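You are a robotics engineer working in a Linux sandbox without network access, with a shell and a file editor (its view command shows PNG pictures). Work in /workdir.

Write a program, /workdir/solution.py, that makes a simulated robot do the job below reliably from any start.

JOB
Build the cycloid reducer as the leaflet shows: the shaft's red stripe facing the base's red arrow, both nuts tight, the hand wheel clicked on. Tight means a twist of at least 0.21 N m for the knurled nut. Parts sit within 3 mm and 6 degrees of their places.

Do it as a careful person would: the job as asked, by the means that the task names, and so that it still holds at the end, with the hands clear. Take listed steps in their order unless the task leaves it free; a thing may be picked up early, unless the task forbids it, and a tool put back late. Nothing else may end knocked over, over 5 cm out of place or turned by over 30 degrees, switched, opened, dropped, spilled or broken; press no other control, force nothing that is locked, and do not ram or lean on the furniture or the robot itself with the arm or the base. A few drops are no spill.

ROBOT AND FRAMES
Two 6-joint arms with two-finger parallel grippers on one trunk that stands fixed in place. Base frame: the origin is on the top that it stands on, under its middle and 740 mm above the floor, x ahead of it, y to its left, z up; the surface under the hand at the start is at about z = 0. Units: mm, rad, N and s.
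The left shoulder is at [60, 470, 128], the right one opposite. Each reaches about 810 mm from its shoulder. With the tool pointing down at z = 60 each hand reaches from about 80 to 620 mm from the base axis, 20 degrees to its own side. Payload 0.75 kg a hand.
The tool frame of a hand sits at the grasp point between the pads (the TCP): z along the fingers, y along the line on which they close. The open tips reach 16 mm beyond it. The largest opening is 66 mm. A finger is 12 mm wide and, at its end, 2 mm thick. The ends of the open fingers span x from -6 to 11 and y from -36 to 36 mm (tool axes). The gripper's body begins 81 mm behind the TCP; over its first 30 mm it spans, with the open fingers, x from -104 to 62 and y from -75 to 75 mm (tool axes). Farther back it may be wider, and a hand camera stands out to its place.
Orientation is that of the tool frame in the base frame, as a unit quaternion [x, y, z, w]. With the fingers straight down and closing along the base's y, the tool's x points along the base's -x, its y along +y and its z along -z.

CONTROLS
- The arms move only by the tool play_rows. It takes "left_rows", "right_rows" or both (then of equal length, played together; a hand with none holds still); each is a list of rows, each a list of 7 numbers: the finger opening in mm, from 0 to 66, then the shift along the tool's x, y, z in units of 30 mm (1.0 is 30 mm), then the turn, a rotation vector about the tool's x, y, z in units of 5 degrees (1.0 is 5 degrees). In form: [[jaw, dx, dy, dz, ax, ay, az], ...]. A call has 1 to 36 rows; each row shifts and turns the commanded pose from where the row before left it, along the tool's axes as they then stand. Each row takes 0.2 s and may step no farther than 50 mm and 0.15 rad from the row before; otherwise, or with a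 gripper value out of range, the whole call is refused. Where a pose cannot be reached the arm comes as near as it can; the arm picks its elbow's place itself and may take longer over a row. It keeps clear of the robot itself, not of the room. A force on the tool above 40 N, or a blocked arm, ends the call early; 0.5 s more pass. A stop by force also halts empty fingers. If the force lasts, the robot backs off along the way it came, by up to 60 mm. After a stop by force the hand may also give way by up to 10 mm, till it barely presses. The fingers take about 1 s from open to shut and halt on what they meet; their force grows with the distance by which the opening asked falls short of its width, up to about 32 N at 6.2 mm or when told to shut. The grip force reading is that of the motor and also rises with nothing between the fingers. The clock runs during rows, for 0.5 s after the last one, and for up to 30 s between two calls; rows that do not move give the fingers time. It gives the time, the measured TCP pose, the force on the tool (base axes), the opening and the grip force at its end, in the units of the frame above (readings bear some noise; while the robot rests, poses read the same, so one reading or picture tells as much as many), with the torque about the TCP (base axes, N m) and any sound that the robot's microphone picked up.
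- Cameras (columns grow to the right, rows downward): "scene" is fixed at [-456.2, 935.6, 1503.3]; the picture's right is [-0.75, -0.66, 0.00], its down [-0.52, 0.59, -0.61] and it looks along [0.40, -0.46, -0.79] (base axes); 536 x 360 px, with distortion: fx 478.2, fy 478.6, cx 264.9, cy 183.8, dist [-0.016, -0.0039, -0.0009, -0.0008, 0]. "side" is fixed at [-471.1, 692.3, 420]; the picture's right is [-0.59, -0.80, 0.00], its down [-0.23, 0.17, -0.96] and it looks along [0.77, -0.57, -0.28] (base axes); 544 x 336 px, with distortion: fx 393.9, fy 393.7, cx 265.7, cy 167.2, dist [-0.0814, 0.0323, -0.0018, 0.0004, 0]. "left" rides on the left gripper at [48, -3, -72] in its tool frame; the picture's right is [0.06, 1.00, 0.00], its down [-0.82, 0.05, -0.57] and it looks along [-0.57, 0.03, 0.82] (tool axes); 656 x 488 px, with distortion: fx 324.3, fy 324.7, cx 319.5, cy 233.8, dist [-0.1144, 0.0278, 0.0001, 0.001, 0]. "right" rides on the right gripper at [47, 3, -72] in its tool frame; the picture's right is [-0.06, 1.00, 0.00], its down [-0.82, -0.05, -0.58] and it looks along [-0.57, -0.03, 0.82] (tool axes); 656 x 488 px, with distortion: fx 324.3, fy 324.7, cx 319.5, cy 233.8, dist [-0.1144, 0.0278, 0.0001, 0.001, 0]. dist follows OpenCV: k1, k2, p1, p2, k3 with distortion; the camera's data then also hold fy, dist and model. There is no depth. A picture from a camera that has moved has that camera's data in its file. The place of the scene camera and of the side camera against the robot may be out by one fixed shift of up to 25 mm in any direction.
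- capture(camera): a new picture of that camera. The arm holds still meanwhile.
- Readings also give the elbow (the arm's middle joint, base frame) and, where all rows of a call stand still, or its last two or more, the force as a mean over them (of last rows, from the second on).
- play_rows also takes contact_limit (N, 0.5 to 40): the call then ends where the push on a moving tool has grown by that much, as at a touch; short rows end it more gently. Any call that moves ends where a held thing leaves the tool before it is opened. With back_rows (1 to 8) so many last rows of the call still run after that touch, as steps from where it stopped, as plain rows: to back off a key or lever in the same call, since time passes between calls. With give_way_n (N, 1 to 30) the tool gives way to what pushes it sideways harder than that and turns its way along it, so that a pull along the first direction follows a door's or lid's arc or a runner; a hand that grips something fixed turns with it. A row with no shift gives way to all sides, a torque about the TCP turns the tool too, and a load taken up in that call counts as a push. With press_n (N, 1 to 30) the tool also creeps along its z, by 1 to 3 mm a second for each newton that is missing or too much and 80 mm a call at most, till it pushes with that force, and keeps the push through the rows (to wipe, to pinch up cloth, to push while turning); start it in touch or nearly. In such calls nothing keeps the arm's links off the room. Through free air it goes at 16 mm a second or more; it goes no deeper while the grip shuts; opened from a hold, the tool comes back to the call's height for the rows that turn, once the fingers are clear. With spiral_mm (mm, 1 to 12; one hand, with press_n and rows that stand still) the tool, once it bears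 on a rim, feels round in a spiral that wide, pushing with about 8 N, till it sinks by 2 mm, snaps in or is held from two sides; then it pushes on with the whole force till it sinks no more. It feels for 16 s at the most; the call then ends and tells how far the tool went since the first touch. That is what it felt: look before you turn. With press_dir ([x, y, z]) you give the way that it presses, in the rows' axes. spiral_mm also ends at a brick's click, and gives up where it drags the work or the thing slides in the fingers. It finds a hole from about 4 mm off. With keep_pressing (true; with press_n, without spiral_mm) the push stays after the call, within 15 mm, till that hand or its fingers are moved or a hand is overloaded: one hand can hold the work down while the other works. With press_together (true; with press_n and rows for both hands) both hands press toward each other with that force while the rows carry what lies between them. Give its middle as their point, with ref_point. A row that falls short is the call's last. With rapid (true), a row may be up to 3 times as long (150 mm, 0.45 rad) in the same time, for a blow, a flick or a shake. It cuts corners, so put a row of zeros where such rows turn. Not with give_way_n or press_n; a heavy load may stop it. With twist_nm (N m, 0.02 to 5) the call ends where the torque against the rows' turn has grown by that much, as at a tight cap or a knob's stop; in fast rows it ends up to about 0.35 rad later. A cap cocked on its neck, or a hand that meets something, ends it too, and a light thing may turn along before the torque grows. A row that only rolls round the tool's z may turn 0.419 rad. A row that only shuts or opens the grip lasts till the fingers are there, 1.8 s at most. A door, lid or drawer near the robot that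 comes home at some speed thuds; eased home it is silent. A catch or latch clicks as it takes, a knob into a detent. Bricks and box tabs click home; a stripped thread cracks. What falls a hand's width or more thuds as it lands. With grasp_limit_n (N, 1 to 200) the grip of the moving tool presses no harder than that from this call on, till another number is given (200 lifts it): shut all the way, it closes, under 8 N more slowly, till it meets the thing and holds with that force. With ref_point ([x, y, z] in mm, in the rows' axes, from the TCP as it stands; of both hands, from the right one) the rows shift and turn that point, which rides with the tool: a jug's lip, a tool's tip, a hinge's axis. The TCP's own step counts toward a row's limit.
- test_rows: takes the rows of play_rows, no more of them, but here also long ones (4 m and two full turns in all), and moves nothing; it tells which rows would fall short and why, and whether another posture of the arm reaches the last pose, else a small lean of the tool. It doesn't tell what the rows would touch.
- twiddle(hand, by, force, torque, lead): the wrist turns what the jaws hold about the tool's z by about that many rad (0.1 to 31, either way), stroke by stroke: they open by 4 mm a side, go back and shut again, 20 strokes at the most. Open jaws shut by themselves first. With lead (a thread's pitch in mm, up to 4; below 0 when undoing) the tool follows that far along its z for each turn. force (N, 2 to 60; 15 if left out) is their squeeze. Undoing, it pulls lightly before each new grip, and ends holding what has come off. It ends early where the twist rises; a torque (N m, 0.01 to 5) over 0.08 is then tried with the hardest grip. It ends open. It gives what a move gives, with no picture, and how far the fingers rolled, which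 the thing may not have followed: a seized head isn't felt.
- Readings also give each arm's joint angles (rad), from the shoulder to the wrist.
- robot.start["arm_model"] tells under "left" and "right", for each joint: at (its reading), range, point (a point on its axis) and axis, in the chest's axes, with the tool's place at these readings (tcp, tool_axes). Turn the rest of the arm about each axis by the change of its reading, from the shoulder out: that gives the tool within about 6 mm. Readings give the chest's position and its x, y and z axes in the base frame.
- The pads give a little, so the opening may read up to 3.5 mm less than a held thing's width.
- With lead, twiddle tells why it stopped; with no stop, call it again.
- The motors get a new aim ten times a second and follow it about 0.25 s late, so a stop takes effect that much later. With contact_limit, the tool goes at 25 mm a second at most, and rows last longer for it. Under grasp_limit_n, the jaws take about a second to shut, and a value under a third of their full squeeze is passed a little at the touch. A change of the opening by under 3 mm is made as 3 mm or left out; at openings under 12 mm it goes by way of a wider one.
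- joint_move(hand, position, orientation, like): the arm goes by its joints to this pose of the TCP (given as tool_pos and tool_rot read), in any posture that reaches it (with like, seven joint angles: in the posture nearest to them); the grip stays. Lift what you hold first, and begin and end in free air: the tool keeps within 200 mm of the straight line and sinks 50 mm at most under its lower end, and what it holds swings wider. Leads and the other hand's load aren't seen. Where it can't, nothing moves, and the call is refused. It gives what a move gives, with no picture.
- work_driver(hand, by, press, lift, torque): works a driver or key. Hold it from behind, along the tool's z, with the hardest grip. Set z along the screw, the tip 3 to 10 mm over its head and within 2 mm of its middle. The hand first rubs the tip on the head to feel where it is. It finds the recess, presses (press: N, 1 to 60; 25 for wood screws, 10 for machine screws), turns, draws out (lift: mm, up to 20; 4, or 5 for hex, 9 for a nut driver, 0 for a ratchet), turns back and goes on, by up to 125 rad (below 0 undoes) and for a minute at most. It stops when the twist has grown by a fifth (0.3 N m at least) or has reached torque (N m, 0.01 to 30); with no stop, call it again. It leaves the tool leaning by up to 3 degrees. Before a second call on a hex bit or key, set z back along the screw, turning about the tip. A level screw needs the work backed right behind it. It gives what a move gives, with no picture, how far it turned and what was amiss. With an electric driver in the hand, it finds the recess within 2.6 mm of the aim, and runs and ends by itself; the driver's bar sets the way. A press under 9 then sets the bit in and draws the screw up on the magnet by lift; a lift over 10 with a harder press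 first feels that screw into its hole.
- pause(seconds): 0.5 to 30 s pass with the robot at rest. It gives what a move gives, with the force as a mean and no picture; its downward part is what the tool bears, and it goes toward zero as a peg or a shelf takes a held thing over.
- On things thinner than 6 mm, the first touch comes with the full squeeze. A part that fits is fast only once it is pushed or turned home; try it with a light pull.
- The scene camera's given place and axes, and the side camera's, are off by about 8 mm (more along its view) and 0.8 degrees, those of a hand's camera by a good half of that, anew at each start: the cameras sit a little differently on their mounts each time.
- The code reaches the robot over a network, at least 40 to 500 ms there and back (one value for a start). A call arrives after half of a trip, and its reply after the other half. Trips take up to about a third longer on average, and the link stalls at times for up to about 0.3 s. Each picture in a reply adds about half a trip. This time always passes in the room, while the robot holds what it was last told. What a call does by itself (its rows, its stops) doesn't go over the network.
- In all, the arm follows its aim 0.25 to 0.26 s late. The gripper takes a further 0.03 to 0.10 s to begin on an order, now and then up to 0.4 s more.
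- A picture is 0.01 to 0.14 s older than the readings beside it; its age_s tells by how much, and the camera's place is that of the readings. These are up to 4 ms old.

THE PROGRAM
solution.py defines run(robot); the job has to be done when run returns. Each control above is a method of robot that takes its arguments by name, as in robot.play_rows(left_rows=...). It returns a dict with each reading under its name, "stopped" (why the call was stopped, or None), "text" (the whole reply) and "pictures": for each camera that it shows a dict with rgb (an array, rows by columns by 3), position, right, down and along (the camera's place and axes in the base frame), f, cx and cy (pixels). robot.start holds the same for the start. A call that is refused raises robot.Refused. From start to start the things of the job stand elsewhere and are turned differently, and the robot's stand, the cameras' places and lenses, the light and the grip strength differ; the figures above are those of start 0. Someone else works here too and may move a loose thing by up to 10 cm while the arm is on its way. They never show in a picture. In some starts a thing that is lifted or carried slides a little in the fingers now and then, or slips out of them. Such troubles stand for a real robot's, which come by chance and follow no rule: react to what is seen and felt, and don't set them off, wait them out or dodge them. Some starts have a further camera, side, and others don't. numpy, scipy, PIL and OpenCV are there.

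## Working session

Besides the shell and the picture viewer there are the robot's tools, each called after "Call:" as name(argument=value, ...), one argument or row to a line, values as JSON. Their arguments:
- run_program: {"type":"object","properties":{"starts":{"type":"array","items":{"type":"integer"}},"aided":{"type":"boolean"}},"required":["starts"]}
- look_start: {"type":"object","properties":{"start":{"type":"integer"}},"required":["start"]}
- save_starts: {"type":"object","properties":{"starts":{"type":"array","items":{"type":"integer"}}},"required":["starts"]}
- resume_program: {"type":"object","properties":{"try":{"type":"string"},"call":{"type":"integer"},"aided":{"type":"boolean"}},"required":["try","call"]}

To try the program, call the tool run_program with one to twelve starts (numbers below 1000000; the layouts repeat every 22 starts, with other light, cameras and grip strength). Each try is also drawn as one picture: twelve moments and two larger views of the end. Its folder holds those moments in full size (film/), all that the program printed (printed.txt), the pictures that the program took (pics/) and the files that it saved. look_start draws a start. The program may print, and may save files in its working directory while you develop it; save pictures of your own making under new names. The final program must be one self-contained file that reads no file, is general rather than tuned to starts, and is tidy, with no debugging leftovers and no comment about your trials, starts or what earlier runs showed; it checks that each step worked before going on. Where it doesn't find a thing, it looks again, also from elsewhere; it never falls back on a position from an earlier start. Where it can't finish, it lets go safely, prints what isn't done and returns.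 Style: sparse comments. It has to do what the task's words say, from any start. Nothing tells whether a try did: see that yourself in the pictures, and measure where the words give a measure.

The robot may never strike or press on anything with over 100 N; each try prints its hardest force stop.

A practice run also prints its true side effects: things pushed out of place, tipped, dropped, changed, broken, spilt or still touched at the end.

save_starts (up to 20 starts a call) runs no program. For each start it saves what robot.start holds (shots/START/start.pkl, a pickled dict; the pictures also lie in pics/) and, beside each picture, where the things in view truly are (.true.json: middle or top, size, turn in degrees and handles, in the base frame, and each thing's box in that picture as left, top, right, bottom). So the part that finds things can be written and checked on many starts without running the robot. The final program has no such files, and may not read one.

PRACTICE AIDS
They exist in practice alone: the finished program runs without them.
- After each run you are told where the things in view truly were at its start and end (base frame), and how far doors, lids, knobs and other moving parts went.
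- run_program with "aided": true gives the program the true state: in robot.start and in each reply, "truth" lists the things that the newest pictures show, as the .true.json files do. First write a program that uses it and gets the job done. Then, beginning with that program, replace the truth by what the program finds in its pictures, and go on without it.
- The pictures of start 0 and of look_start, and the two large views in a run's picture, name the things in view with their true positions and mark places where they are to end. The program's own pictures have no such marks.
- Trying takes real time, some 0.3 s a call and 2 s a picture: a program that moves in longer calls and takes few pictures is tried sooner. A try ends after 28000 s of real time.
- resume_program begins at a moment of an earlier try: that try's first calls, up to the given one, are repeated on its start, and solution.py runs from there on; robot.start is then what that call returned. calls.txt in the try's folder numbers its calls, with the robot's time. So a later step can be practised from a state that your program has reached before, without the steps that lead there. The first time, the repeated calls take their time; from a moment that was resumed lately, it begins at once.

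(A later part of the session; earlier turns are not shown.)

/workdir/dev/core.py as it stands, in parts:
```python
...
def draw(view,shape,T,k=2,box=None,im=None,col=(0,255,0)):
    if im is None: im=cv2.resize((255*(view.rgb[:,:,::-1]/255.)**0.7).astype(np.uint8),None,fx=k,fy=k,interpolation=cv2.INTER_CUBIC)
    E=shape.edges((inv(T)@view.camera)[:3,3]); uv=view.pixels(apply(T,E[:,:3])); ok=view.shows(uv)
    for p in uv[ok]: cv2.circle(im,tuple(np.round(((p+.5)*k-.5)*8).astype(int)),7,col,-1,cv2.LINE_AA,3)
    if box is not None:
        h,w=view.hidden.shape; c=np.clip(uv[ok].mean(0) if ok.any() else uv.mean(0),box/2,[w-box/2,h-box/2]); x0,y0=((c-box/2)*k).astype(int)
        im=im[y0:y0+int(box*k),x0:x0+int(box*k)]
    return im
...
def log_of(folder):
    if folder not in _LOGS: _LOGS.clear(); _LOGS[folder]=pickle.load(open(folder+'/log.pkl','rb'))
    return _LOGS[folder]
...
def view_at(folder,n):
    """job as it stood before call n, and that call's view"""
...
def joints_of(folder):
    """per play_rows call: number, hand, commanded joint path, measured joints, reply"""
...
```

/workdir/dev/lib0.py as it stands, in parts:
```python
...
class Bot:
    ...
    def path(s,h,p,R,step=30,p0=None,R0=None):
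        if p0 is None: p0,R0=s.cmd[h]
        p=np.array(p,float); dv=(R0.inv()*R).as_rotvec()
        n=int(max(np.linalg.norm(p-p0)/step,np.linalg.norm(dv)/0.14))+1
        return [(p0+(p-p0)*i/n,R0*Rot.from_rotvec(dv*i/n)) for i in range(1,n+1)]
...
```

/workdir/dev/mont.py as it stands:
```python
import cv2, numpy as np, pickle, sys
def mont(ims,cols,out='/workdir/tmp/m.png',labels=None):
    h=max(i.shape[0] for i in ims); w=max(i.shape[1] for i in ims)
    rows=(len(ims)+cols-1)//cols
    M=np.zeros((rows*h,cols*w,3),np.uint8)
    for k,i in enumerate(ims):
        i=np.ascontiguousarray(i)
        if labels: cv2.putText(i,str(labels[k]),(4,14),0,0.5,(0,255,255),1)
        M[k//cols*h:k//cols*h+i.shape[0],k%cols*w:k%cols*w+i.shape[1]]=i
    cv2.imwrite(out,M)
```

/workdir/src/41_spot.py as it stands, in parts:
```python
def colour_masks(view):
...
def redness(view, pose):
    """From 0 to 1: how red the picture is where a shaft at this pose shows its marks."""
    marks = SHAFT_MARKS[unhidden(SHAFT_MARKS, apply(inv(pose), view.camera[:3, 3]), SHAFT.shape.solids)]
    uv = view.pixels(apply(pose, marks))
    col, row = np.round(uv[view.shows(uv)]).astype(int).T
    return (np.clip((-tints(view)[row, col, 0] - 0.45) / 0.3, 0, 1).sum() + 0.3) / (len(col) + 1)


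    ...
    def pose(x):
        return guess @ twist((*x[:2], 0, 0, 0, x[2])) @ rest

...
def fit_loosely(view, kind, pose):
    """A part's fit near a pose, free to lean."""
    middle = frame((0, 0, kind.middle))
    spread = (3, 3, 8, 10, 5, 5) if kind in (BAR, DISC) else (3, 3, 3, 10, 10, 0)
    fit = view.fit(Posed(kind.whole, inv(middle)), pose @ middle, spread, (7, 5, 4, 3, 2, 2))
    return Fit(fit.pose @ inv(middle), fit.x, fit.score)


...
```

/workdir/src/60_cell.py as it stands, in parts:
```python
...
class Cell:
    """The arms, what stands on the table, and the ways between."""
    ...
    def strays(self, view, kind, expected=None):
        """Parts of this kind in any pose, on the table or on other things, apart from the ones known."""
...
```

```bash
cd /workdir; cat src/80_job.py; cat dev/dry.py; cat tmp/driver.py; cat tmp/drops.py
```

```text
# ---------------------------------------------------------------- the job

class Job(Cell):
    def __init__(self, robot):
        super().__init__(robot)
        self.steps, self.hold, self.last_seen = seats(), None, {}
        self.mishaps = (Trouble, robot.Refused, np.linalg.LinAlgError)

    def close_on(self, arm, goal, kind, over):
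        above = shifted(goal, z=over + 6)
        arm.glide(above, 12, min(OPEN, kind.width + 14))
        arm.settle(above, within=2.5, height=5, tries=2)
        if not arm.glide(goal):
            raise Trouble(f"the fingers were stopped on their way to the {kind.name}")
        arm.settle(goal)
        arm.grip(0)
        note("  miss", untwist(inv(goal) @ arm.pose), "gap", arm.gap, "force", arm.reply[arm.name + "_grip_force"])
        if not kind.width - 5 < arm.gap < kind.width + 2:
            arm.release(min(OPEN, kind.width + 14), over + 10)
            raise Trouble(f"the {kind.name} was missed")

    def find_again(self, part, view):
        """Updates a part's pose from a near picture; False if it isn't there."""
        kind = part.kind
        spots = [] if part.astray else spot_parts(view, [kind], part.at)
        upright = max((s.merit for s in spots), default=0) > 0.62
        spots += [] if upright else self.strays(view, kind, part)
        spot = max((s for s in spots if norm(s.at - part.at) < 22), key=lambda s: s.merit, default=None)
        if spot is None:
            return False
        note("pick", kind.name, view.arm.name, "off", spot.at - part.at, "merit", spot.merit, "lean", spot.lean, "z", spot.pose[2, 3])
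        spread = (3, 3, 1.2, 0, 0, 5 if kind.symmetry else 0)
        standing = levelled(spot.pose, kind.level * (spot.pose[2, 3] > 6))
        part.pose = spot.pose if spot.astray else view.fit(kind.shape, standing, spread, (4, 3, 2, 2)).pose
        return True

    def confirm(self, part, view):
        if not self.find_again(part, view):
            self.loose.remove(part)
            self.last_seen[part.kind] = part.at
            self.refuted.append(part.at)
            raise Trouble(f"the {part.kind.name} is not where it was")

    def take(self, part, arm, grasp, over):
        self.close_on(arm, grasp, part.kind, over)
        held = inv(arm.pose) @ part.pose
        held[1, 3] -= apply(held, (0, 0, part.kind.grip))[1]
        self.loose.remove(part)
        if part.kind is BAR and part.pose[2, 3] > 6 and all(p.kind is not REST for p in self.loose):
            self.loose.append(Part(REST, levelled(part.pose)))
        self.hold = Hold(self, arm, part, held)

    def pick(self, part, move):
        """Takes a part; False if it stands so differently that the move has to be planned anew."""
        arm, kind, planned, checked = move.arm, part.kind, part.pose, part.checked
        part.tried.append((arm, downward(move.yaw, move.tilt)))
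        above = shifted(grasp_pose(kind, part.pose[:3, 3], move.yaw, move.tilt), z=kind.height - kind.grip + 30)
        out_of_sight = (kind.height + 30) * math.sin(move.tilt) + min(kind.radius, 46) - 32
        further = shifted(above, *polar(-max(0, out_of_sight), move.yaw))
        self.travel(arm, further if pose_cost(arm, further, hand_points(OPEN), self.obstacles(), 0) < 20 else above, OPEN)
        self.confirm(part, self.look(arm))
        part.checked = True
        turned = wrap(heading(part.pose) - heading(planned), 2 * math.pi / kind.symmetry) if kind.symmetry else 0
        note("  move", np.degrees([move.yaw, move.tilt]), move.cost)
        if part.astray or not checked and (norm(part.at - planned[:2, 3]) > 8 or abs(turned) > 0.3):
            note("REPLAN")
            part.tried.pop()
            return False
        self.take(part, arm, grasp_pose(kind, part.pose[:3, 3], move.yaw + turned * (kind is BAR), move.tilt), kind.height - kind.grip)
        return True

    def rescue(self, part):
        """Takes a part that has fallen and puts it on a free place of the table."""
        self.confirm(part, self.look_at(self.nearer_arm(part.at), part.at, 150, (0, 1.3, -1.3)[len(part.tried) % 3]))
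        if part.astray:
            part.tried.append((None, None))
            arm, grasp, *_ = Planner(self).rescue(part, self.arms)
            self.travel(arm, shifted(grasp, z=45), OPEN)
            self.find_again(part, self.look(arm))
            arm, grasp, part.pose, place, rest = Planner(self).rescue(part, [arm])
            part.tried[-1] = (arm, grasp[:3, :3])
            if norm(rotvec(grasp[:3, :3].T @ arm.pose[:3, :3])) > 0.4:
                self.travel(arm, shifted(grasp, z=45))
            self.take(part, arm, grasp, 25)
            self.hold.rest = rest
            self.set_down(place)

    def set_down(self, place=None):
        """Puts the held part on the table: at the place, or on a free one near the hand."""
        hold, arm, planned = self.hold, self.hold.arm, place is not None
        if not planned:
            place = self.roomy_places(arm, Part(hold.kind, levelled(hold.pose)), hold.pose[:2, 3])[0]
        goal = place @ frame(R=rz(hold.best_turn(place, 20, 2 * (hold.kind is BAR))[0])) @ hold.rest
        self.travel(arm, shifted(goal @ inv(hold.held), z=14), load=hold.load)
        if hold.gone():
            raise Trouble(f"the {hold.kind.name} slipped out of the fingers")
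        hold.sight_part(self.look(arm))
        arm.glide(shifted(goal @ inv(hold.held), z=1), 3)
        arm.press(2, 5)
        note("  set down", untwist(inv(goal) @ hold.pose), arm.reply[arm.name + "_force"])
        self.loose.append(Part(hold.kind, shifted(goal, *(hold.pose - goal)[:2, 3])))
        self.loose[-1].tried = [] if planned else hold.part.tried
        hold.release(12)
        self.hold = None

    def shaft_error(self, arm):
        """From a picture: the angle by which the stripe is off the arrow, and where the shaft's foot is."""
        view = self.look(arm)
        base = view.search(self.shape, self.base, (3, 3, 2, 1, 1, 1), nearby(4), 0.55, (8, 5, 3, 2, 2))
        seat = base.pose @ self.steps[1][0].pose
        fit = view.search(SHAFT_END, seat, (1.5, 1.5, 1, 0, 0, 30), nearby(1.5), 0.8, (8, 5, 3, 2, 2))
        if fit.score < 0.8:
            fits = [view.fit(SHAFT_END, fit.pose @ frame(R=rz(a)), (1.5, 1.5, 1, 0, 0, 20), (5, 3, 2, 2)) for a in YAWS]
            fit = max(fits, key=lambda f: f.score)
        error = wrap(heading(fit.pose) - heading(seat))
        note("  shaft", math.degrees(error), fit.x, round(fit.score, 2), fit.count, "base", round(base.score, 2))
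        if base.score < 0.35 or fit.score < 0.6 or fit.count < 30:
            return None, None
        return error, fit.pose[:3, 3]

    def view_shaft(self):
        arm = self.nearer_arm(self.base[:2, 3])
        for roll in (0, 1.5, -1.5):
            yaw = azimuth(self.base[:2, 3] - arm.shoulder[:2]) + roll
            self.travel(arm, frame((*self.base[:2, 3], SHAFT_TOP + 42), downward(yaw)), OPEN)
            error, foot = self.shaft_error(arm)
            if error is not None:
                return arm, error, foot
            self.find_base_again(arm)
        raise Trouble("the shaft's pointer can't be seen")

    def true_shaft(self, within):
        """Turns the shaft by its end till the stripe faces the arrow."""
        for _ in range(6):
            arm, error, foot = self.view_shaft()
            if abs(error) < math.radians(within):
                return
            foot, hull, obstacles = foot + (0, 0, 13), hand_points(26), self.obstacles()

            def cost(yaw, tilt, turn):
                return 20 * abs(tilt) + 30 * abs(turn + error) + max(
                    pose_cost(arm, grasp_pose(SHAFT, foot, yaw + t * turn, tilt), hull, obstacles, 25) for t in (0, 0.25, 0.5, 0.75, 1))

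            yaw, tilt, turn = min(itertools.product(YAWS, TILTS[:5], {-error, np.clip(-error, -1, 1)}), key=lambda c: cost(*c))
            if cost(yaw, tilt, turn) >= NEVER:
                raise Trouble("the shaft's end is out of reach")
            self.travel(arm, shifted(grasp_pose(SHAFT, foot, yaw, tilt), z=35), OPEN)
            again = self.shaft_error(arm)[1]
            foot = foot if again is None else again + (0, 0, 13)
            self.close_on(arm, grasp_pose(SHAFT, foot, yaw, tilt), SHAFT, 13)
            about = frame(-foot) @ arm.pose
            poses = [frame(foot, rz(a)) @ about for a in np.linspace(0, turn, 3 + int(abs(turn) / 0.1))[1:]]
            arm.follow(poses)
            arm.settle(poses[-1], within=3, height=3, yaw=0.7, tries=2)
            arm.release(24, 25)
        raise Trouble("the shaft's stripe does not stay at the arrow")

    def choose(self, free):
        """The next part, its seat and the move; with a place on the table if it must be set down on its way."""
        planner = Planner(self)
        parts = [part for part in self.loose if part.kind is free[0].kind]
        moves = [[planner.to_seat(part, seat) for seat in free] for part in parts]
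        costs = np.array([[min(move.cost, RELAY) for move in row] for row in moves])
        i, j = min(zip(*linear_sum_assignment(costs)), key=lambda pair: costs[pair])
        part, seat, move = parts[i], free[j], moves[i][j]
        if move.cost > RELAY:
            cost, detour, goal = planner.relay(part, seat)
            note("relay", cost, move.cost, goal is not None and goal[:2, 3])
            if cost + 10 < move.cost:
                return part, seat, detour, goal
        if move.cost >= NEVER:
            self.fixed[:, 2] -= 2.5  # the next try gets by with less margin
            raise Trouble(f"there is no way to bring the {part.kind.name} to its place")
        return part, seat, move, None

    def step(self, free):
        """Brings one part to one of the free seats, or at least nearer to it."""
        kind = free[0].kind
        if kind in self.last_seen:
            at = self.last_seen.pop(kind)
            self.search([kind], [at, at, *(at + polar(140, a) for a in (0, 2.1, 4.2))])
        if self.lacking(kind) == len(free):
            self.search([kind], EVERYWHERE)
        if self.lacking(kind) == len(free):
            raise Trouble(f"no {kind.name} was found")
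        for part in self.loose:
            if part.kind is kind and part.astray:
                return self.rescue(part)
        if kind is WHEEL:
            self.true_shaft(2.5)
        elif kind is ROLLER and len(free) == kind.count or kind is DISC:
            self.true_shaft(4)
        part, seat, move, stop = self.choose(free)
        if not self.pick(part, move):
            return
        if stop is not None:
            return self.set_down(stop)
        if not self.hold.install(seat):
            print(f"The {kind.name} is in its place but could not be made fast.")
        self.fitted(seat)

    def fitted(self, seat):
        self.hold = None
        self.built.append(seat)
        self.shape = self.shape.plus(seat.kind.shape, seat.pose)

    def free_hands(self):
        """After a mishap: what is still held goes back on the table."""
        hold = self.hold
        if hold is None:
            return
        if hold.gone():
            self.last_seen[hold.kind], self.hold = hold.pose[:2, 3], None
            pose = hold.landed()
            if pose is None:
                return
            del self.last_seen[hold.kind]
            if (inv(hold.base) @ pose)[2, 3] < hold.seat.z + 2 and hold.kind not in (NUT, WHEEL):
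                return self.fitted(hold.seat)
            self.close_on(hold.arm, pose @ inv(hold.held), hold.kind, 25)
            self.hold = hold
        if hold.seated is not None and norm(hold.foot()[:2]) < 15:
            hold.arm.glide(shifted(hold.arm.pose, z=max(0, SHAFT_TOP + 8 - hold.foot()[2])))
        self.set_down()

    def open_seats(self):
        """The seats that the current step of the leaflet still has to fill."""
        return next(filter(None, ([seat for seat in step if seat not in self.built] for step in self.steps)), [])

    def assemble(self):
        mishaps, done = [], 0
        while self.open_seats():
            try:
                if not self.surveyed:
                    self.survey()
                elif self.hold:
                    self.free_hands()
                else:
                    self.step(self.open_seats())
                mishaps.append(None)
            except self.mishaps as trouble:
                note("TROUBLE", trouble)
                mishaps.append(str(trouble))
                if mishaps.count(str(trouble)) > 3:
                    raise
            if len(self.built) > done:
                mishaps, done = [], len(self.built)
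            elif len(mishaps) > 20:
                raise Trouble(f"the {self.open_seats()[0].kind.name} could not be brought to its place")
            dump_job(self)

    def withdraw(self):
        """Sets down what is held and takes both hands clear."""
        for action in (self.free_hands, *(lambda arm=arm: self.park(arm) for arm in self.arms)):
            for _ in range(3):
                try:
                    action()
                    break
                except self.mishaps as trouble:
                    print(f"While withdrawing: {trouble}.")


def run(robot):
    job = Job(robot)
    try:
        job.assemble()
    except job.mishaps as trouble:
        left = [step[0].kind.name for step in job.steps if any(seat not in job.built for seat in step)]
        print(f"Not finished: {trouble}. Not fitted: {', '.join(left)}.")
    job.withdraw()
"""offline dry run: exact kinematics, stubbed vision"""
import sys,json,os
exec(open('/workdir/dev/core.py').read())
NAMES={'ball bearing':BEARING,'cam shaft':SHAFT,'brass roller':ROLLER,'cam bush':BUSH,'lobed disc':DISC,'spacer tube':TUBE,'bridge bar':BAR,'flanged guide':GUIDE}
class Fake:
    class Refused(Exception): pass
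    def __init__(s,start):
        s.start=start; s.t=0; s.n=0; s.pics=0; s.width=0; s.bad=[]; s.nut={}; s.tq=0
    def attach(s,arms):
        s.A={a.name:a for a in arms}; s.q={a.name:a.q.copy() for a in arms}; s.cmd={a.name:a.fk(a.q) for a in arms}; s.gap={a.name:66. for a in arms}
    def reply(s,text=''):
        s.n+=1; r=dict(stopped=None,text=text)
        for h,a in s.A.items():
            T=a.fk(s.q[h]); r.update({h+'_tool_pos':T[:3,3].tolist(),h+'_tool_rot':Rotation.from_matrix(T[:3,:3]).as_quat().tolist(),h+'_finger_gap':s.gap[h],h+'_force':[0,0,0],h+'_grip_force':20,h+'_wrist_torque':[0,0,s.tq]})
        return r
    def to(s,h,T):
        a=s.A[h]; aim=a.ik(T); lag=a.lag(aim)-a.drag
        if norm(a.fk(aim)[:3,3]-T[:3,3])>2 or abs(aim[5])>3.05 or abs(aim[5]-s.q[h][5])>1 or aim[4]>2.199 or abs(aim[3])>3.05 or aim[2]>3.1: s.bad.append((s.n,h,aim.round(2))); return False
        s.cmd[h]=T; s.q[h]=np.clip(s.q[h],aim+lag[0],aim+lag[1]); return True
    def play_rows(s,left_rows=None,right_rows=None,**kw):
        h='left' if left_rows else 'right'; rows=left_rows or right_rows; assert 0<len(rows)<=36; s.t+=0.75
        for r in rows:
            assert 0<=r[0]<=66 and norm(r[1:4])*30<=50 and np.radians(norm(r[4:])*5)<=(0.15 if any(r[1:6]) else 0.419),r
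            s.t+=0.2; s.gap[h]=max(r[0],s.width-0.9) if r[0]==0 else r[0]
            H=JOB[0].hold
            if H and H.kind is NUT and H.seated is not None and r[0]==0 and not any(r[1:6]) and r[6]>0 and H.foot()[2]<83:
                s.nut[H]=s.nut.get(H,80)-r[6]*5/360*1.25
                if s.nut[H]<72:
                    s.nut[H]=72; s.tq=0.36
                    if 'twist_nm' in kw: x=s.reply(); x['stopped']='twist'; s.cmd[h]=s.A[h].fk(s.q[h]); return x
            elif r[0]>0: s.tq=0
            if not s.to(h,s.cmd[h]@twist(np.r_[np.array(r[1:4])*30,np.array(r[4:])*5])): return s.reply('out of reach')
            X=apply(s.A[h].fk(s.q[h]),hand_points(s.gap[h])); c=clearance(X,JOB[0].obstacles())
            if c<-2.5 and JOB[0].base is not None and JOB[0].loose: s.bad.append((s.n,'hit',round(c,1),s.cmd[h][:3,3].round(),TAG[0]))
        r=s.reply(); r['heard']='snap' if kw.get('press_n')==30 and (JOB[0].hold.arm.jaw==0) and (np.random.rand()<.5) else None; return r
    def joint_move(s,hand,position,orientation): s.t+=1; s.to(hand,frame(position,Rotation.from_quat(orientation).as_matrix())); return s.reply()
    def twiddle(s,hand,**kw): s.t+=30; s.gap[hand]=36; r=s.reply('tight'); r['stopped']='tight'; return r
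    def pause(s,seconds): s.t+=seconds; return s.reply()
    def capture(s,camera):
        s.n+=1; s.pics+=1; a=s.A[camera]; T=a.fk(s.q[camera])@a.listed_mount; p=dict(s.start['pictures'][camera]); p.update(position=T[:3,3],right=T[:3,0],down=T[:3,1],along=T[:3,2]); return dict(pictures={camera:p})
JOB=[None]; TAG=['']; LOG=[]
def note(*a): TAG[0]=' '.join(map(str,a)); LOG.append(TAG[0])
def dump_job(j): pass
def _init(self,arm,picture): self.arm=arm; self.gap=arm.gap; self.q=arm.q; self.lens=arm.lens
View.__init__=_init; View.hide_fingers=lambda s:s; View.hide=lambda s,*a:None; Arm.check_mount=lambda s,v:None
View.fit=lambda s,shape,guess,*a,**k:Fit(guess,np.zeros(6),0.9,100,np.eye(6)); 
def _search(s,shape,guess,*a,**k):
    if shape is SHAFT_END and ERR: return Fit(guess@frame(R=rz(ERR.pop())),np.zeros(6),0.9,100)
    return Fit(guess,np.zeros(6),0.9,100,np.eye(6))
View.search=_search; ERR=[]
def spot_parts(view,kinds,near=None): return [Part(p.kind,p.pose,1) for p in JOB[0].loose if p.kind in kinds and not p.fallen and (near is None or norm(p.at-near)<9)]
def spot_fallen(view,kind,free,near=None): return [Part(p.kind,p.pose,1) for p in JOB[0].loose if p.kind is kind and p.fallen and (near is None or norm(p.at-near)<9)]
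_sp=Hold.sight_part
def sight_part(s,view):
    _sp(s,view); z=s.cell.robot.nut.get(s)
    if z: s.held=inv(s.arm.pose)@shifted(s.pose,z=z-s.foot()[2])
Hold.sight_part=sight_part
_close=Job.close_on
def close_on(self,arm,goal,kind,*a,**k): self.robot.width=kind.width; return _close(self,arm,goal,kind,*a,**k)
Job.close_on=close_on
def layout(n):
    if os.path.exists(f'/workdir/tmp/surv/layout{n}.p'): return pickle.load(open(f'/workdir/tmp/surv/layout{n}.p','rb'))
    T=max((json.load(open(f))['things'] for f in glob.glob(f'/workdir/shots/{n}/pics/*.true.json')),key=len); parts=[]
    for t in T:
        P=frame((*t['centre'][:2],t['foot_top_z'][0]),rz(math.radians(t['yaw'])))
        if t['name']=='reducer base': base=P@frame((0,6,0))
        elif t['name'] in NAMES: parts.append((NAMES[t['name']].name,P))
    return base,parts,np.zeros((0,4))
def dry(n):
    start=pickle.load(open(f'/workdir/shots/{n}/start.pkl','rb')); r=Fake(start); job=JOB[0]=Job(r); r.attach(job.arms); LOG.clear(); ERR[:]=[0.2,0,0,0.2,0,0.2]
    job.surveyed=True; job.base,parts,leaf=layout(n); K={k.name:k for k in KINDS}; job.loose=[Part(K[k],P) for k,P in parts]; job.fixed=np.vstack([job.fixed,leaf])
    for k in KINDS[:-1]:
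        while job.lacking(k):
            places,room=job.free_places(Part(k,frame())); job.loose.append(Part(k,frame((*places[(np.minimum(room,50)+np.random.rand(len(room))).argmax()],0))))
    if os.environ.get('FALL'):
        for p in job.loose:
            if p.kind.leans and np.random.rand()<float(os.environ['FALL']):
                for _ in range(20):
                    q=Part(p.kind,frame((*(p.at+np.random.randn(2)*25),0),rz(np.random.rand()*6.28))@p.kind.lying(np.random.choice(p.kind.leans)))
                    O=job.obstacles(p); C=q.columns()
                    if (norm(C[:,None,:2]-O[:,:2],axis=2)-O[:,2]-C[:,2:3]).min()>1: p.pose=q.pose; break
    t=time.time()
    try: job.assemble(); job.withdraw(); res='ok'
    except Trouble as e: res=f'FAIL {e}'
    bad={}
    for b in r.bad: bad.setdefault(b[0],b)
    print(n,res,f'calls {r.n} pics {r.pics} sim {r.t:.0f} cpu {time.time()-t:.0f}','relays',sum(l.startswith('  set down') for l in LOG),'tilted',sum(l.startswith('  move') and not re.search(r' -?0\.\] ',l) for l in LOG),'worst',max(float(l.split()[-1]) for l in LOG if l.startswith('  move')),[l[:70] for l in LOG if l.startswith('TROUBLE')],flush=True)
    for b in list(bad.values())[:5]: print('    ',*[str(x)[:60] for x in b])
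if __name__=='__main__':
    for n in sys.argv[1:]: np.random.seed(0); dry(int(n))
    if len(sys.argv)==2: open('/workdir/tmp/dry.txt','w').write('\n'.join(LOG))
import os; os.environ['OMP_NUM_THREADS']=os.environ['OPENBLAS_NUM_THREADS']='1'
import sys; sys.path.insert(0,'/workdir/dev')
import core
def run(robot):
    r=core.REC[0]=core.Rec(robot)
    try: core.run(r)
    finally: r.save()
import os; os.environ['OMP_NUM_THREADS']=os.environ['OPENBLAS_NUM_THREADS']='1'
import sys; sys.path.insert(0,'/workdir/dev')
import core
from core import *
class Done(Exception): pass
DROP=[]; DROPPED=[]
_go=Cell.go
def go(self,arm,goal,jaw=None,load=None):
    if load is None or not DROP: return _go(self,arm,goal,jaw,load)
    up,onward=self.route(arm,goal,arm.jaw,load); P=up+onward; k=min(DROP.pop(),len(P)-1)
    arm.follow(P[:k+3],min(66,arm.gap+8),jaw_after=k); arm.grip(0); DROPPED.append(1)
    note('DROP at',P[k][:3,3],'row',k); raise Trouble('dropped')
Cell.go=go
_take=Job.take
def take(self,part,*a):
    if DROPPED and not part.fallen: raise Done()
    return _take(self,part,*a)
Job.take=take
Job.true_shaft=lambda s,w:None
_choose=Job.choose
def choose(self,free):
    if not DROPPED: return _choose(self,free)
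    same=[p for p in self.loose if p.kind is free[0].kind][:-1]; hide=Kind('x',free[0].kind.shape,'',0,free[0].kind.middle,1,1)
    for p in same: p.kind=hide
    try: return _choose(self,free)
    finally:
        for p in same: p.kind=free[0].kind
Job.choose=choose
ORDER=[ROLLER,SHAFT,TUBE,BAR,BUSH,NUT,ROLLER,BEARING,GUIDE,DISC,WHEEL]
def run(robot):
    r=core.REC[0]=core.Rec(robot); seed=int(abs(robot.start['left_tool_pos'][0]*10+robot.start['right_tool_pos'][1]*70)); rng=np.random.default_rng(seed)
    try:
        job=Job(r); job.survey(); dump_job(job)
        for i in range(5):
            kind=ORDER[(seed+i)%len(ORDER)]; seat=[s for st in job.steps for s in st if s.kind is kind][0]
            DROP[:]=[int(rng.choice([3,4,5,6,8,10,13]))]; DROPPED.clear(); note('#### trial',kind.name); res='FAILED'; seen=[]
            for _ in range(10):
                try:
                    if job.hold: job.free_hands()
                    else: job.step([seat])
                except Done: res='RECOVERED'; break
                except job.mishaps as t:
                    note('TROUBLE',t)
                    if str(t).startswith('no ') or seen.count(str(t))>1: break
                    seen.append(str(t))
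                finally: dump_job(job)
            note('####',res,kind.name); print(res,kind.name)
            if job.hold: job.hold.release(); job.hold=None
    finally: r.save()
```

```bash
cd /workdir; cat tmp/a2.py; cat tmp/a3.py; ls runs | tail -30; cat dev/core.py
```

```text
import sys; sys.path.insert(0,'/workdir/dev')
from core import *
for s in (90,94,95,96,99,100,101,103,104,106,107):
    f=f'runs/016_start{s}'; J=joints_of(f); worst=[]
    for j in J:
        r=j['r']; a=j['arm']; P=np.vstack([j['P'][:1],j['P']]); m=(abs(np.diff(P[:,2]))/np.sin((P[1:,2]+P[:-1,2])/4)).max(); worst.append(m)
        if (r['stopped'] and 'twist' not in r['stopped'] and 'torque' not in r['stopped']) or 'out of reach' in r['text']:
            print(f,j['n'],j['h'],j['tag'][:80],'\n   ',r['stopped'] or [l for l in r['text'].split('\n') if 'out of reach' in l],'\n    q0',np.degrees(j['q0']).round(1),a.fk(j['q0'])[:3,3],'end',np.degrees(j['q']).round(1),a.fk(j['q'])[:3,3],r[j['h']+'_force'],'m',round(m,2),'rows',len(j['P']))
    print(s,'worst',np.sort(worst)[-5:])
import sys; sys.path.insert(0,'/workdir/dev')
from core import *
def show(s,a,b):
    f=s if isinstance(s,str) else f'runs/016_start{s}'; d=log_of(f); base=d.get('base',0)
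    for n in range(a,b+1):
        l=d['log'][n-1-base]; r=l['r']; kw=l['kw']
        if l['name']=='capture': print(n,'capture'); continue
        h=kw.get('hand') or ('left' if 'left_rows' in kw else 'right'); rows=kw.get(h+'_rows',[[0]])
        print(n,l['name'],h,len(rows),'jaw',rows[0][0],rows[-1][0],{k:v for k,v in kw.items() if k in('twist_nm','press_n','spiral_mm')},np.array(r[h+'_tool_pos']),'q5',r[h+'_joint angles'][-1],'gap',r[h+'_finger_gap'],'gf',r[h+'_grip_force'],'F',r[h+'_force'],'T',r[h+'_wrist_torque'],r['heard'] if 'heard' in r else '',(r['stopped'] or '')[:110])
if __name__=='__main__': show(sys.argv[1] if '/' in sys.argv[1] else int(sys.argv[1]),int(sys.argv[2]),int(sys.argv[3]))
013_start61
013_start65
014_start49
014_start57
015_start49
015_start61
016_start100
016_start101
016_start103
016_start104
016_start106
016_start107
016_start89
016_start90
016_start94
016_start95
016_start96
016_start99
017_start110
017_start111
017_start113
017_start114
017_start115
017_start117
017_start119
017_start120
017_start123
017_start124
017_start130
017_start131
import glob,pickle,sys,time,re
for _f in sorted(glob.glob('/workdir/src/*.py')): exec(compile(open(_f).read(),_f,'exec'))
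np.set_printoptions(precision=2,suppress=True,linewidth=200)
sys.path.insert(0,'/workdir/dev')
from mont import mont
class Rec:
    """records calls"""
    def __init__(s,robot): s.robot=robot; s.start=robot.start; s.Refused=robot.Refused; s.log=[]; s.tag=''
    def __getattr__(s,name):
        def call(**kw):
            r=getattr(s.robot,name)(**kw)
            s.log.append(dict(name=name,kw=kw,r=r,tag=s.tag,wall=time.time())); return r
        return call
    def save(s,**extra): pickle.dump(dict(start=s.start,log=s.log,base=s.base,**extra),open('log.pkl','wb'))
class Still:
    """offline stand-in"""
    class Refused(Exception): pass
    def __init__(s,start): s.start=start
    def capture(s,camera): return s.start
def draw(view,shape,T,k=2,box=None,im=None,col=(0,255,0)):
    if im is None: im=cv2.resize((255*(view.rgb[:,:,::-1]/255.)**0.7).astype(np.uint8),None,fx=k,fy=k,interpolation=cv2.INTER_CUBIC)
    E=shape.edges((inv(T)@view.camera)[:3,3]); uv=view.pixels(apply(T,E[:,:3])); ok=view.shows(uv)
    for p in uv[ok]: cv2.circle(im,tuple(np.round(((p+.5)*k-.5)*8).astype(int)),7,col,-1,cv2.LINE_AA,3)
    if box is not None:
        h,w=view.hidden.shape; c=np.clip(uv[ok].mean(0) if ok.any() else uv.mean(0),box/2,[w-box/2,h-box/2]); x0,y0=((c-box/2)*k).astype(int)
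        im=im[y0:y0+int(box*k),x0:x0+int(box*k)]
    return im
def replay(path):
    """arms and views of a recorded run"""
    d=pickle.load(open(path+'/log.pkl','rb')); A={h:Arm(Still(d['start']),h) for h in('left','right')}; V=[]
    for l in d['log']:
        if l['name']=='capture':
            h=l['kw']['camera']; v=View(A[h],l['r']['pictures'][h]); v.tag=l['tag']; V.append(v)
        elif 'left_tool_pos' in l['r']:
            for a in A.values(): a.read(l['r'])
    return d,A,V
REC=[None]
def note(*a):
    r=REC[0]; t=' '.join(str(round(x,2)) if isinstance(x,float) else str(x) for x in a)
    if r is None: print(t); return
    t=' | '.join(l for l in t.split('\n') if not re.match(r'(left|right)_(tool|joint|elbow|grip|finger)|chest',l))
    r.tag=t; open('notes.txt','a').write(f'[{len(r.log)+r.base}] {t}\n')
class _P(pickle.Pickler):
    def persistent_id(s,o):
        if isinstance(o,Rec): return 'robot'
        if isinstance(o,Kind): return 'k:'+o.name
        if isinstance(o,Lens): return 'l:'+o.hand
def dump_job(job,name=None):
    for a in job.arms:
        a.lens.hand=a.name
        if not hasattr(job,'_l'): pickle.dump(a.lens.__dict__,open(f'lens_{a.name}.pkl','wb'))
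    job._l=1; r=job.robot; n=len(r.log)+r.base
    _P(open(f'job{n}.pkl','wb')).dump(job); note('== state',n)
def load_job(folder,n,robot):
    class U(pickle.Unpickler):
        def find_class(s,m,n):
            if n=='Refused': return robot.Refused if robot is not None else Still.Refused
            return globals()[n] if m in('core','__main__') else super().find_class(m,n)
        def persistent_load(s,i):
            if i=='robot': return robot
            if i[0]=='k': return [k for k in (*KINDS,REST) if k.name==i[2:]][0]
            l=Lens.__new__(Lens); l.__dict__=pickle.load(open(f'{folder}/lens_{i[2:]}.pkl','rb')); return l
    job=U(open(f'{folder}/job{n}.pkl','rb')).load(); del job._l
    if robot is not None: robot.base=n
    return job
Rec.base=0
def rectify(view,T,z,half=25,k=8):
    """picture laid on the plane z of frame T; x right, y up"""
    g=(np.arange(2*half*k)+.5)/k-half
    X=np.dstack([*np.meshgrid(g,-g),np.full((len(g),)*2,z)]).reshape(-1,3)
    uv=view.pixels(apply(T,X)).reshape(len(g),len(g),2).astype(np.float32)
    im=cv2.remap((255*(view.rgb[:,:,::-1]/255.)**0.7).astype(np.uint8),uv,None,cv2.INTER_CUBIC)
    for t in range(-half,half+1,5):
        for s in range(-half,half+1,5): cv2.circle(im,(int((t+half)*k),int((s+half)*k)),2 if t==0 or s==0 else 1,(0,255,255),-1)
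    return im
def refine(make,p0,items,spread=(2,2,2,2,2,4),rounds=5,reach=3,sig=1.5):
    """items: (view,pose[,spread]); jointly fits shape numbers and poses"""
    p=np.array(p0,float); poses=[i[1] for i in items]; P0=list(poses); xs=[np.zeros(6) for i in items]
    sp=[np.array(i[2] if len(i)>2 else spread,float)+1e-4 for i in items]
    for r in range(rounds):
        rows=[];rhs=[];n=len(p); sc=[]
        for k,(view,*_) in enumerate(items):
            T=inv(view.camera)@P0[k]@twist(xs[k]); eye=inv(T)[:3,3]
            def alle(pp):
                s=make(pp); return s,np.vstack([s.fixed,*(flanks(so,eye) for so in s.turned)])
            s,E=alle(p); vis=unhidden(E[:,:3],eye,s.solids)
            X=apply(T,E[:,:3]); vis&=view.shows(view.lens.project(X))&(X[:,2]>20)
            f=view.match(E[vis],T,reach)
            if f is None: continue
            X,uv,out,w=f
            res=lambda XX,TT:((view.lens.project(apply(TT,XX))-uv)*out).sum(1)
            r0=res(X,T); J=np.zeros((len(X),n+6*len(items)))
            for i in range(n):
                E2=alle(p+0.01*np.eye(n)[i])[1]
                if len(E2)==len(E): J[:,i]=(res(E2[vis,:3],T)-r0)/0.01
            for i in range(6): J[:,n+6*k+i]=(res(X,inv(view.camera)@P0[k]@twist(xs[k]+0.01*np.eye(6)[i]))-r0)/0.01
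            W=np.sqrt(w/(1+(r0/max(0.7,2*0.7**r))**2)**2); rows.append(J*W[:,None]); rhs.append(-r0*W); sc.append(((w>.3)&(abs(r0)<.8)).mean())
        pr=np.r_[np.full(n,sig),*sp]; cur=np.r_[p-p0,*xs]
        A=np.vstack(rows+[np.diag(1/pr)]); d=np.linalg.lstsq(A,np.concatenate(rhs+[-cur/pr]),rcond=None)[0]
        p+=d[:n]
        for k in range(len(items)): xs[k]=xs[k]+d[n+6*k:n+6*k+6]
    sd=np.sqrt(np.diag(np.linalg.inv(A.T@A)))[:n]
    return p,sd,[P@twist(x) for P,x in zip(P0,xs)],xs,np.array(sc)
def views_of(folder,n):
    """views of a run, with the calibration of job state n"""
    job=load_job(folder,n,None); d=pickle.load(open(folder+'/log.pkl','rb')); A={a.name:a for a in job.arms}; V={}
    base=d.get('base',0)
    for i,l in enumerate(d['log']):
        if l['name']=='capture':
            h=l['kw']['camera']; v=View(A[h],l['r']['pictures'][h]).hide_fingers(); V[i+1+base]=v
        elif 'left_tool_pos' in l['r']:
            for a in A.values(): a.read(l['r'])
    return job,V,d
_LOGS={}
def log_of(folder):
    if folder not in _LOGS: _LOGS.clear(); _LOGS[folder]=pickle.load(open(folder+'/log.pkl','rb'))
    return _LOGS[folder]
def crop(folder,n,box=(228,120,200,200),k=1.6,gamma=0.6):
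    d=log_of(folder); l=d['log'][n-1-d.get('base',0)]; im=list(l['r']['pictures'].values())[0]['rgb'][:,:,::-1]; x,y,w,h=box
    im=cv2.resize((255*(im[y:y+h,x:x+w]/255.)**gamma).astype(np.uint8),None,fx=k,fy=k,interpolation=cv2.INTER_CUBIC)
    cv2.putText(im,f'{folder[-2:]}:{n}',(4,14),0,0.5,(0,255,255),1); return im
def view_at(folder,n):
    """job as it stood before call n, and that call's view"""
    d=log_of(folder); b=d.get('base',0)
    m=max(k for k in (int(re.search(r'job(\d+)',f)[1]) for f in glob.glob(folder+'/job*.pkl')) if k<n or k==32)
    job=load_job(folder,m,None)
    for l in d['log'][:n-b][::-1]:
        if 'left_tool_pos' in l['r']:
            for a in job.arms: a.read(l['r'])
            break
    l=d['log'][n-1-b]; h=l['kw']['camera']; arm=[a for a in job.arms if a.name==h][0]
    v=View(arm,l['r']['pictures'][h]).hide_fingers(); v.truth=l['r'].get('truth',[]); return job,v
def joints_of(folder):
    """per play_rows call: number, hand, commanded joint path, measured joints, reply"""
    d=log_of(folder); A={h:Arm(Still(d['start']),h) for h in('left','right')}; cmd={}; out=[]
    for i,l in enumerate(d['log']):
        r=l['r']
        if l['name']=='joint_move':
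            h=l['kw']['hand']; cmd[h]=frame(l['kw']['position'],Rotation.from_quat(l['kw']['orientation']).as_matrix()); A[h].read(r)
        elif l['name']=='play_rows':
            h='left' if 'left_rows' in l['kw'] else 'right'; a=A[h]; P=[]; q0=a.q.copy(); a.read(r)
            if h not in cmd: continue
            for row in l['kw'][h+'_rows']:
                cmd[h]=cmd[h]@twist(np.r_[np.array(row[1:4])*30,np.array(row[4:])*5]); P.append(a.ik(cmd[h]))
            out.append(dict(n=i+1+d.get('base',0),h=h,P=np.array(P),q0=q0,q=a.q.copy(),r=r,tag=l['tag'],arm=a))
            if r['stopped'] or 'out of reach' in r['text']: del cmd[h]
        elif l['name']=='twiddle': cmd.pop(l['kw']['hand'],None)
    return out
NAMES={'ball bearing':BEARING,'cam shaft':SHAFT,'brass roller':ROLLER,'cam bush':BUSH,'lobed disc':DISC,'spacer tube':TUBE,'bridge bar':BAR,'flanged guide':GUIDE}
def truth_of(s):
    import json
    T=max((json.load(open(f))['things'] for f in glob.glob(f'/workdir/shots/{s%22}/pics/*.true.json')),key=len); seen={}
    for f in glob.glob(f'/workdir/shots/{s%22}/pics/*.true.json'):
        for t in json.load(open(f))['things']: seen[t['name'],*t['centre']]=t
    return [(NAMES.get(t['name'],t['name']),frame((*t['centre'][:2],t['foot_top_z'][0]),rz(math.radians(t['yaw'])))) for t in seen.values()]
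def survey_of(s):
    d=pickle.load(open(f'/workdir/tmp/surv/{s}.pkl','rb'))
    chk=Arm.check_mount; Arm.check_mount=lambda *a:None; job=Job(Still(d['start'])); Arm.check_mount=chk; job.base=d['base']; A={a.name:a for a in job.arms}; V=[]
    for a in job.arms: a.errors,a.mount=d['cal'][a.name]
    for h,rgb,q,gap in d['views']:
        A[h].q,A[h].gap=q,gap; V.append(View(A[h],dict(rgb=rgb)).hide_fingers())
    return job,V
Arm.snaps=0; Cell.looks=0; Part.checked=False
```

```bash
cd /workdir; cat > tmp/a15.py <<'E'
import sys; sys.path.insert(0,'/workdir/dev')
from core import *
for f in sys.argv[1:]:
    J=joints_of(f); worst=[]
    for j in J:
        r=j['r']; a=j['arm']; P=np.vstack([j['P'][:1],j['P']]); m=(abs(np.diff(P[:,2]))/np.sin((P[1:,2]+P[:-1,2])/4)).max(); worst.append(m)
        if (r['stopped'] and 'twist' not in r['stopped'] and 'torque' not in r['stopped']) or 'out of reach' in r['text']:
            print(f,j['n'],j['h'],j['tag'][:80],'\n   ',r['stopped'] or [l for l in r['text'].split('\n') if 'out of reach' in l],'\n    q0',np.degrees(j['q0']).round(1),a.fk(j['q0'])[:3,3],'end',np.degrees(j['q']).round(1),a.fk(j['q'])[:3,3],r[j['h']+'_force'],'m',round(m,2),'rows',len(j['P']))
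            if len(sys.argv)<4:
                for p in j['P'][:8]: print('       ',np.degrees(p).round(1),a.fk(p)[:3,3])
    print(f,'worst',np.sort(worst)[-5:])
E
python tmp/a15.py runs/017_start130 runs/017_start117
```

```text
runs/017_start130 18 left  
    stopped in row 3 (left hand): the force on the tool passed its limit at 40 N (the readings are from after the stop); the commanded pose is now the measured one 
    q0 [-73.   57.4  18.6   2.3  90.5 -69.7] [241.5 -97.  171. ] end [-72.3  55.7  21.1   2.4  89.8 -68.8] [247.2 -90.5 174.4] [-10.5, 33.9, -12.6] m 0.21 rows 36
        [-72.2  53.3  20.7   2.2  89.5 -69. ] [248.24 -89.48 201.56]
        [-71.5  52.3  22.6   2.2  88.8 -68.5] [253.91 -84.74 201.75]
        [-70.4  50.8  25.1   2.2  87.9 -67.6] [263.3  -77.07 202.33]
        [-69.3  49.4  27.6   2.2  87.  -66.7] [272.37 -69.03 202.74]
        [-68.1  47.9  30.1   2.2  86.2 -65.8] [281.12 -60.6  203.  ]
        [-66.5  46.1  33.1   2.2  85.2 -64.5] [294.   -48.23 203.77]
        [-64.8  44.3  36.1   2.2  84.3 -63.1] [306.2  -35.25 204.3 ]
        [-63.1  42.7  38.6   2.2  83.7 -61.8] [317.98 -22.27 205.06]
runs/017_start130 worst [0.21 0.21 0.22 0.23 0.24]
runs/017_start117 107 right #### trial wheel 
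    stopped in row 12 (right hand): the force on the tool passed its limit at 40 N (the readings are from after the stop); the commanded pose is now the measured one 
    q0 [  61.6   55.4   38.3   -2.5   68.8 -149.9] [357.7  63.5  92.1] end [  69.7   67.3   20.8   -2.3   72.4 -166. ] [292.6 135.2  68. ] [0.9, 4.1, 1.4] m 0.28 rows 12
        [  64.    57.9   33.1   -2.2   69.9 -154.8] [340.72  87.71  97.43]
        [  65.1   59.4   30.6   -2.2   70.6 -157. ] [332.05  97.83  95.53]
        [  66.2   61.    28.1   -2.3   71.2 -159.2] [323.15 107.5   93.52]
        [  67.3   62.8   25.    -2.3   72.2 -161.5] [313.93 117.41  91.64]
        [  68.4   64.7   21.9   -2.3   73.2 -163.7] [304.28 126.79  89.61]
        [  68.9   65.7   20.2   -2.3   73.8 -164.8] [300.07 131.03  88.75]
        [  69.4   66.6   18.5   -2.3   74.4 -165.8] [295.59 135.19  87.85]
        [  69.8   67.4   17.2   -2.3   74.8 -166.5] [292.59 137.98  87.26]
runs/017_start117 109 right relay 0.19 26.44 [160.  20.] 
    stopped in row 7 (right hand): the force on the tool passed its limit at 40 N (the readings are from after the stop); the commanded pose is now the measured one 
    q0 [  69.7   67.2   21.1   -2.3   72.3 -166. ] [292.5 135.   67.9] end [  68.8   64.9   22.3   -2.1   73.2 -164.5] [299.7 126.9  84. ] [-12.8, -32.7, -4.1] m 0.27 rows 36
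        [  69.7   66.9   19.    -2.3   73.6 -166.2] [293.31 136.98  82.58]
        [  69.7   67.1   17.7   -2.3   74.7 -166.3] [293.34 136.94  87.24]
        [  69.7   67.1   17.7   -2.3   74.7 -166.3] [293.34 136.94  87.24]
        [  69.    63.5   20.2   -2.1   73.7 -165. ] [298.65 133.04 113.24]
        [  68.6   62.6   21.8   -2.1   73.1 -164.1] [302.54 129.14 113.83]
        [  67.5   60.7   24.9   -2.1   72.1 -161.9] [312.23 119.62 115.48]
        [  66.3   58.9   28.1   -2.    71.1 -159.6] [321.3  109.63 116.93]
        [  65.2   57.3   30.7   -2.    70.4 -157.4] [330.4   99.77 118.56]
runs/017_start117 111 right relay 0.31 26.44 [160.  20.] 
    stopped in row 3 (right hand): the force on the tool passed its limit at 40 N (the readings are from after the stop); the commanded pose is now the measured one 
    q0 [  68.8   65.7   21.5   -2.1   73.8 -164.6] [299.3 127.2  79.9] end [  68.2   64.2   23.3   -2.1   73.3 -164. ] [304.1 122.2  86.1] [-13.1, -32.0, -4.5] m 0.22 rows 36
        [  68.2   61.4   23.3   -2.1   72.9 -163.5] [305.81 124.38 117.39]
        [  67.7   60.3   25.1   -2.1   72.2 -162.6] [309.75 120.2  119.95]
        [  66.6   58.6   27.8   -1.9   71.3 -160.4] [318.53 110.9  121.48]
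        [  65.5   56.9   30.6   -1.9   70.5 -158.2] [327.45 100.92 122.88]
        [  64.4   55.5   32.9   -1.9   70.  -156. ] [336.06  91.15 124.43]
        [  63.3   54.    35.2   -1.9   69.4 -153.8] [344.45  80.97 125.85]
        [  61.1   51.4   39.3   -1.8   68.5 -149.4] [360.22  60.65 128.84]
        [  58.8   48.9   43.    -1.7   67.9 -145.1] [374.92  39.9  131.85]
runs/017_start117 worst [0.25 0.26 0.27 0.28 0.3 ]
```

```bash
cd /workdir; cat tmp/a13.py; cat tmp/a14.py
```

```text
import sys; sys.path.insert(0,'/workdir/dev')
from core import *
Cell.refuted=[]
def caps(f): return [i+1 for i,l in enumerate(log_of(f)['log']) if l['name']=='capture']
C=[(111,54,GUIDE,(358,-168)),(111,120,WHEEL,(252,20)),(114,157,TUBE,(331,-135)),(117,46,GUIDE,(281,-121)),(117,168,SHAFT,(400,-105)),(119,42,WHEEL,(176,582)),(119,144,BAR,(330,-10)),(120,94,ROLLER,(284,56)),(123,111,BAR,(294,67)),(124,53,TUBE,(176,199)),(124,164,NUT,(222,-219)),(111,43,BEARING,(199,-39))]
part=int(sys.argv[1]); rows=[]
for s,n0,kind,at in C[part*6:part*6+6]:
    f=f'runs/017_start{s}'; ims=[]
    for n in [c for c in caps(f) if c>=n0][:4]:
        job,v=view_at(f,n)
        if kind is NUT: job.loose=[p for p in job.loose if norm(p.at-at)>20]
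        t=time.time(); U=spot_parts(v,[kind]); S=job.strays(v,kind)
        print(s,n,kind.name,f'{time.time()-t:.1f}s','up',[(u.at.round(),round(u.merit,2)) for u in U if job.is_free(u.at,u)],'stray',[(x.at.round(),round(x.pose[2,3]),round(x.lean),round(x.merit,2)) for x in S],flush=True)
        im=None
        for x in S or [None]: im=draw(v,kind.whole,x.pose,2,im=im) if x else cv2.resize((255*(v.rgb[:,:,::-1]/255.)**0.7).astype(np.uint8),None,fx=2,fy=2)
        uv=v.pixels(np.array([[*at,15.]]))[0]; h=130 if kind is BAR else 65; x,y=np.clip(uv,h,(656-h,488-h)).astype(int)
        ims.append(cv2.resize(im[2*(y-h):2*(y+h),2*(x-h):2*(x+h)],(260,260)))
    rows.append(np.vstack((ims+[ims[0]*0]*4)[:4]))
cv2.imwrite(f'tmp/v{part}.png',np.hstack(rows))
import sys; sys.path.insert(0,'/workdir/dev')
from core import *
Cell.refuted=[]
C=[(111,56,GUIDE),(111,121,WHEEL),(114,159,TUBE),(117,46,GUIDE),(117,171,SHAFT),(119,42,WHEEL),(119,146,BAR),(120,94,ROLLER),(124,54,TUBE),(124,164,NUT)]
for s,n,kind in C:
    job,v=view_at(f'runs/017_start{s}',n)
    if kind is NUT: job.loose=[p for p in job.loose if norm(p.at-(222,-219))>20]
    S=job.strays(v,kind); p=S[0]; job.loose.append(p); t=time.time()
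    print(s,kind.name,[(x.at.round(),round(x.merit,2)) for x in S],end=' ')
    try:
        arm,g,pose,place,rest=Planner(job).rescue(p,job.arms); print('     ',arm.name,'tilt',round(math.degrees(math.acos(-g[2,2]))),'to',place[:2,3],'lean',round(Part(kind,rest).lean),round(time.time()-t,1),'s')
    except Trouble as e:
        O=job.obstacles(p); hull=hand_points(kind.width+12); yaws=azimuth(p.pose[:2,0 if kind is BAR else 2])+np.array([0,math.pi]) if abs(p.pose[2,2])<.96 or kind is BAR else YAWS
        print('    best room',max((round(clearance(apply(stray_grasp(kind,p.pose,y,t),hull),O),1),round(math.degrees(t))) for y in yaws for t in np.radians(range(-55,56,5))))
```

```bash
cd /workdir; cat > tmp/a16.py <<'E'
import sys; sys.path.insert(0,'/workdir/dev')
from core import *
Cell.refuted=[]
def caps(f): return [i+1 for i,l in enumerate(log_of(f)['log']) if l['name']=='capture']
f='runs/017_start117'; ims=[]
for n in [c for c in caps(f) if c>=168][:6]:
    job,v=view_at(f,n); S=job.strays(v,SHAFT); M=colour_masks(v)
    print(n,[(x.at.round(),round(x.pose[2,3]),round(x.lean),round(x.merit,2),'red',round(redness(v,x.pose),2),'edge',round(fit_loosely(v,SHAFT,x.pose).score,2)) for x in S],flush=True)
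    im=cv2.resize((255*(v.rgb[:,:,::-1]/255.)**0.7).astype(np.uint8),None,fx=1,fy=1)
    for x in S: im=draw(v,SHAFT.whole,x.pose,1,im=im)
    ims.append(im)
cv2.imwrite('tmp/v0.png',np.vstack([np.hstack(ims[:3]),np.hstack(ims[3:6])]))
E
python tmp/a16.py
```

```text
168 []
171 [(array([ 390., -107.]), 25, 103, np.float64(0.74), 'red', np.float32(0.3), 'edge', np.float64(0.62)), (array([ 242., -205.]), 35, 101, np.float64(0.72), 'red', np.float32(0.08), 'edge', np.float64(0.2)), (array([ 213., -101.]), 35, 101, np.float64(0.55), 'red', np.float32(0.07), 'edge', np.float64(0.25))]Traceback (most recent call last):
  File "/workdir/tmp/a16.py", line 12, in <module>
    cv2.imwrite('tmp/v0.png',np.vstack([np.hstack(ims[:3]),np.hstack(ims[3:6])]))
                                                           ~~~~~~~~~^^^^^^^^^^
    return _nx.concatenate(arrs, 1, dtype=dtype, casting=casting)
           ~~~~~~~~~~~~~~~^^^^^^^^^^^^^^^^^^^^^^^^^^^^^^^^^^^^^^^
ValueError: need at least one array to concatenate
```

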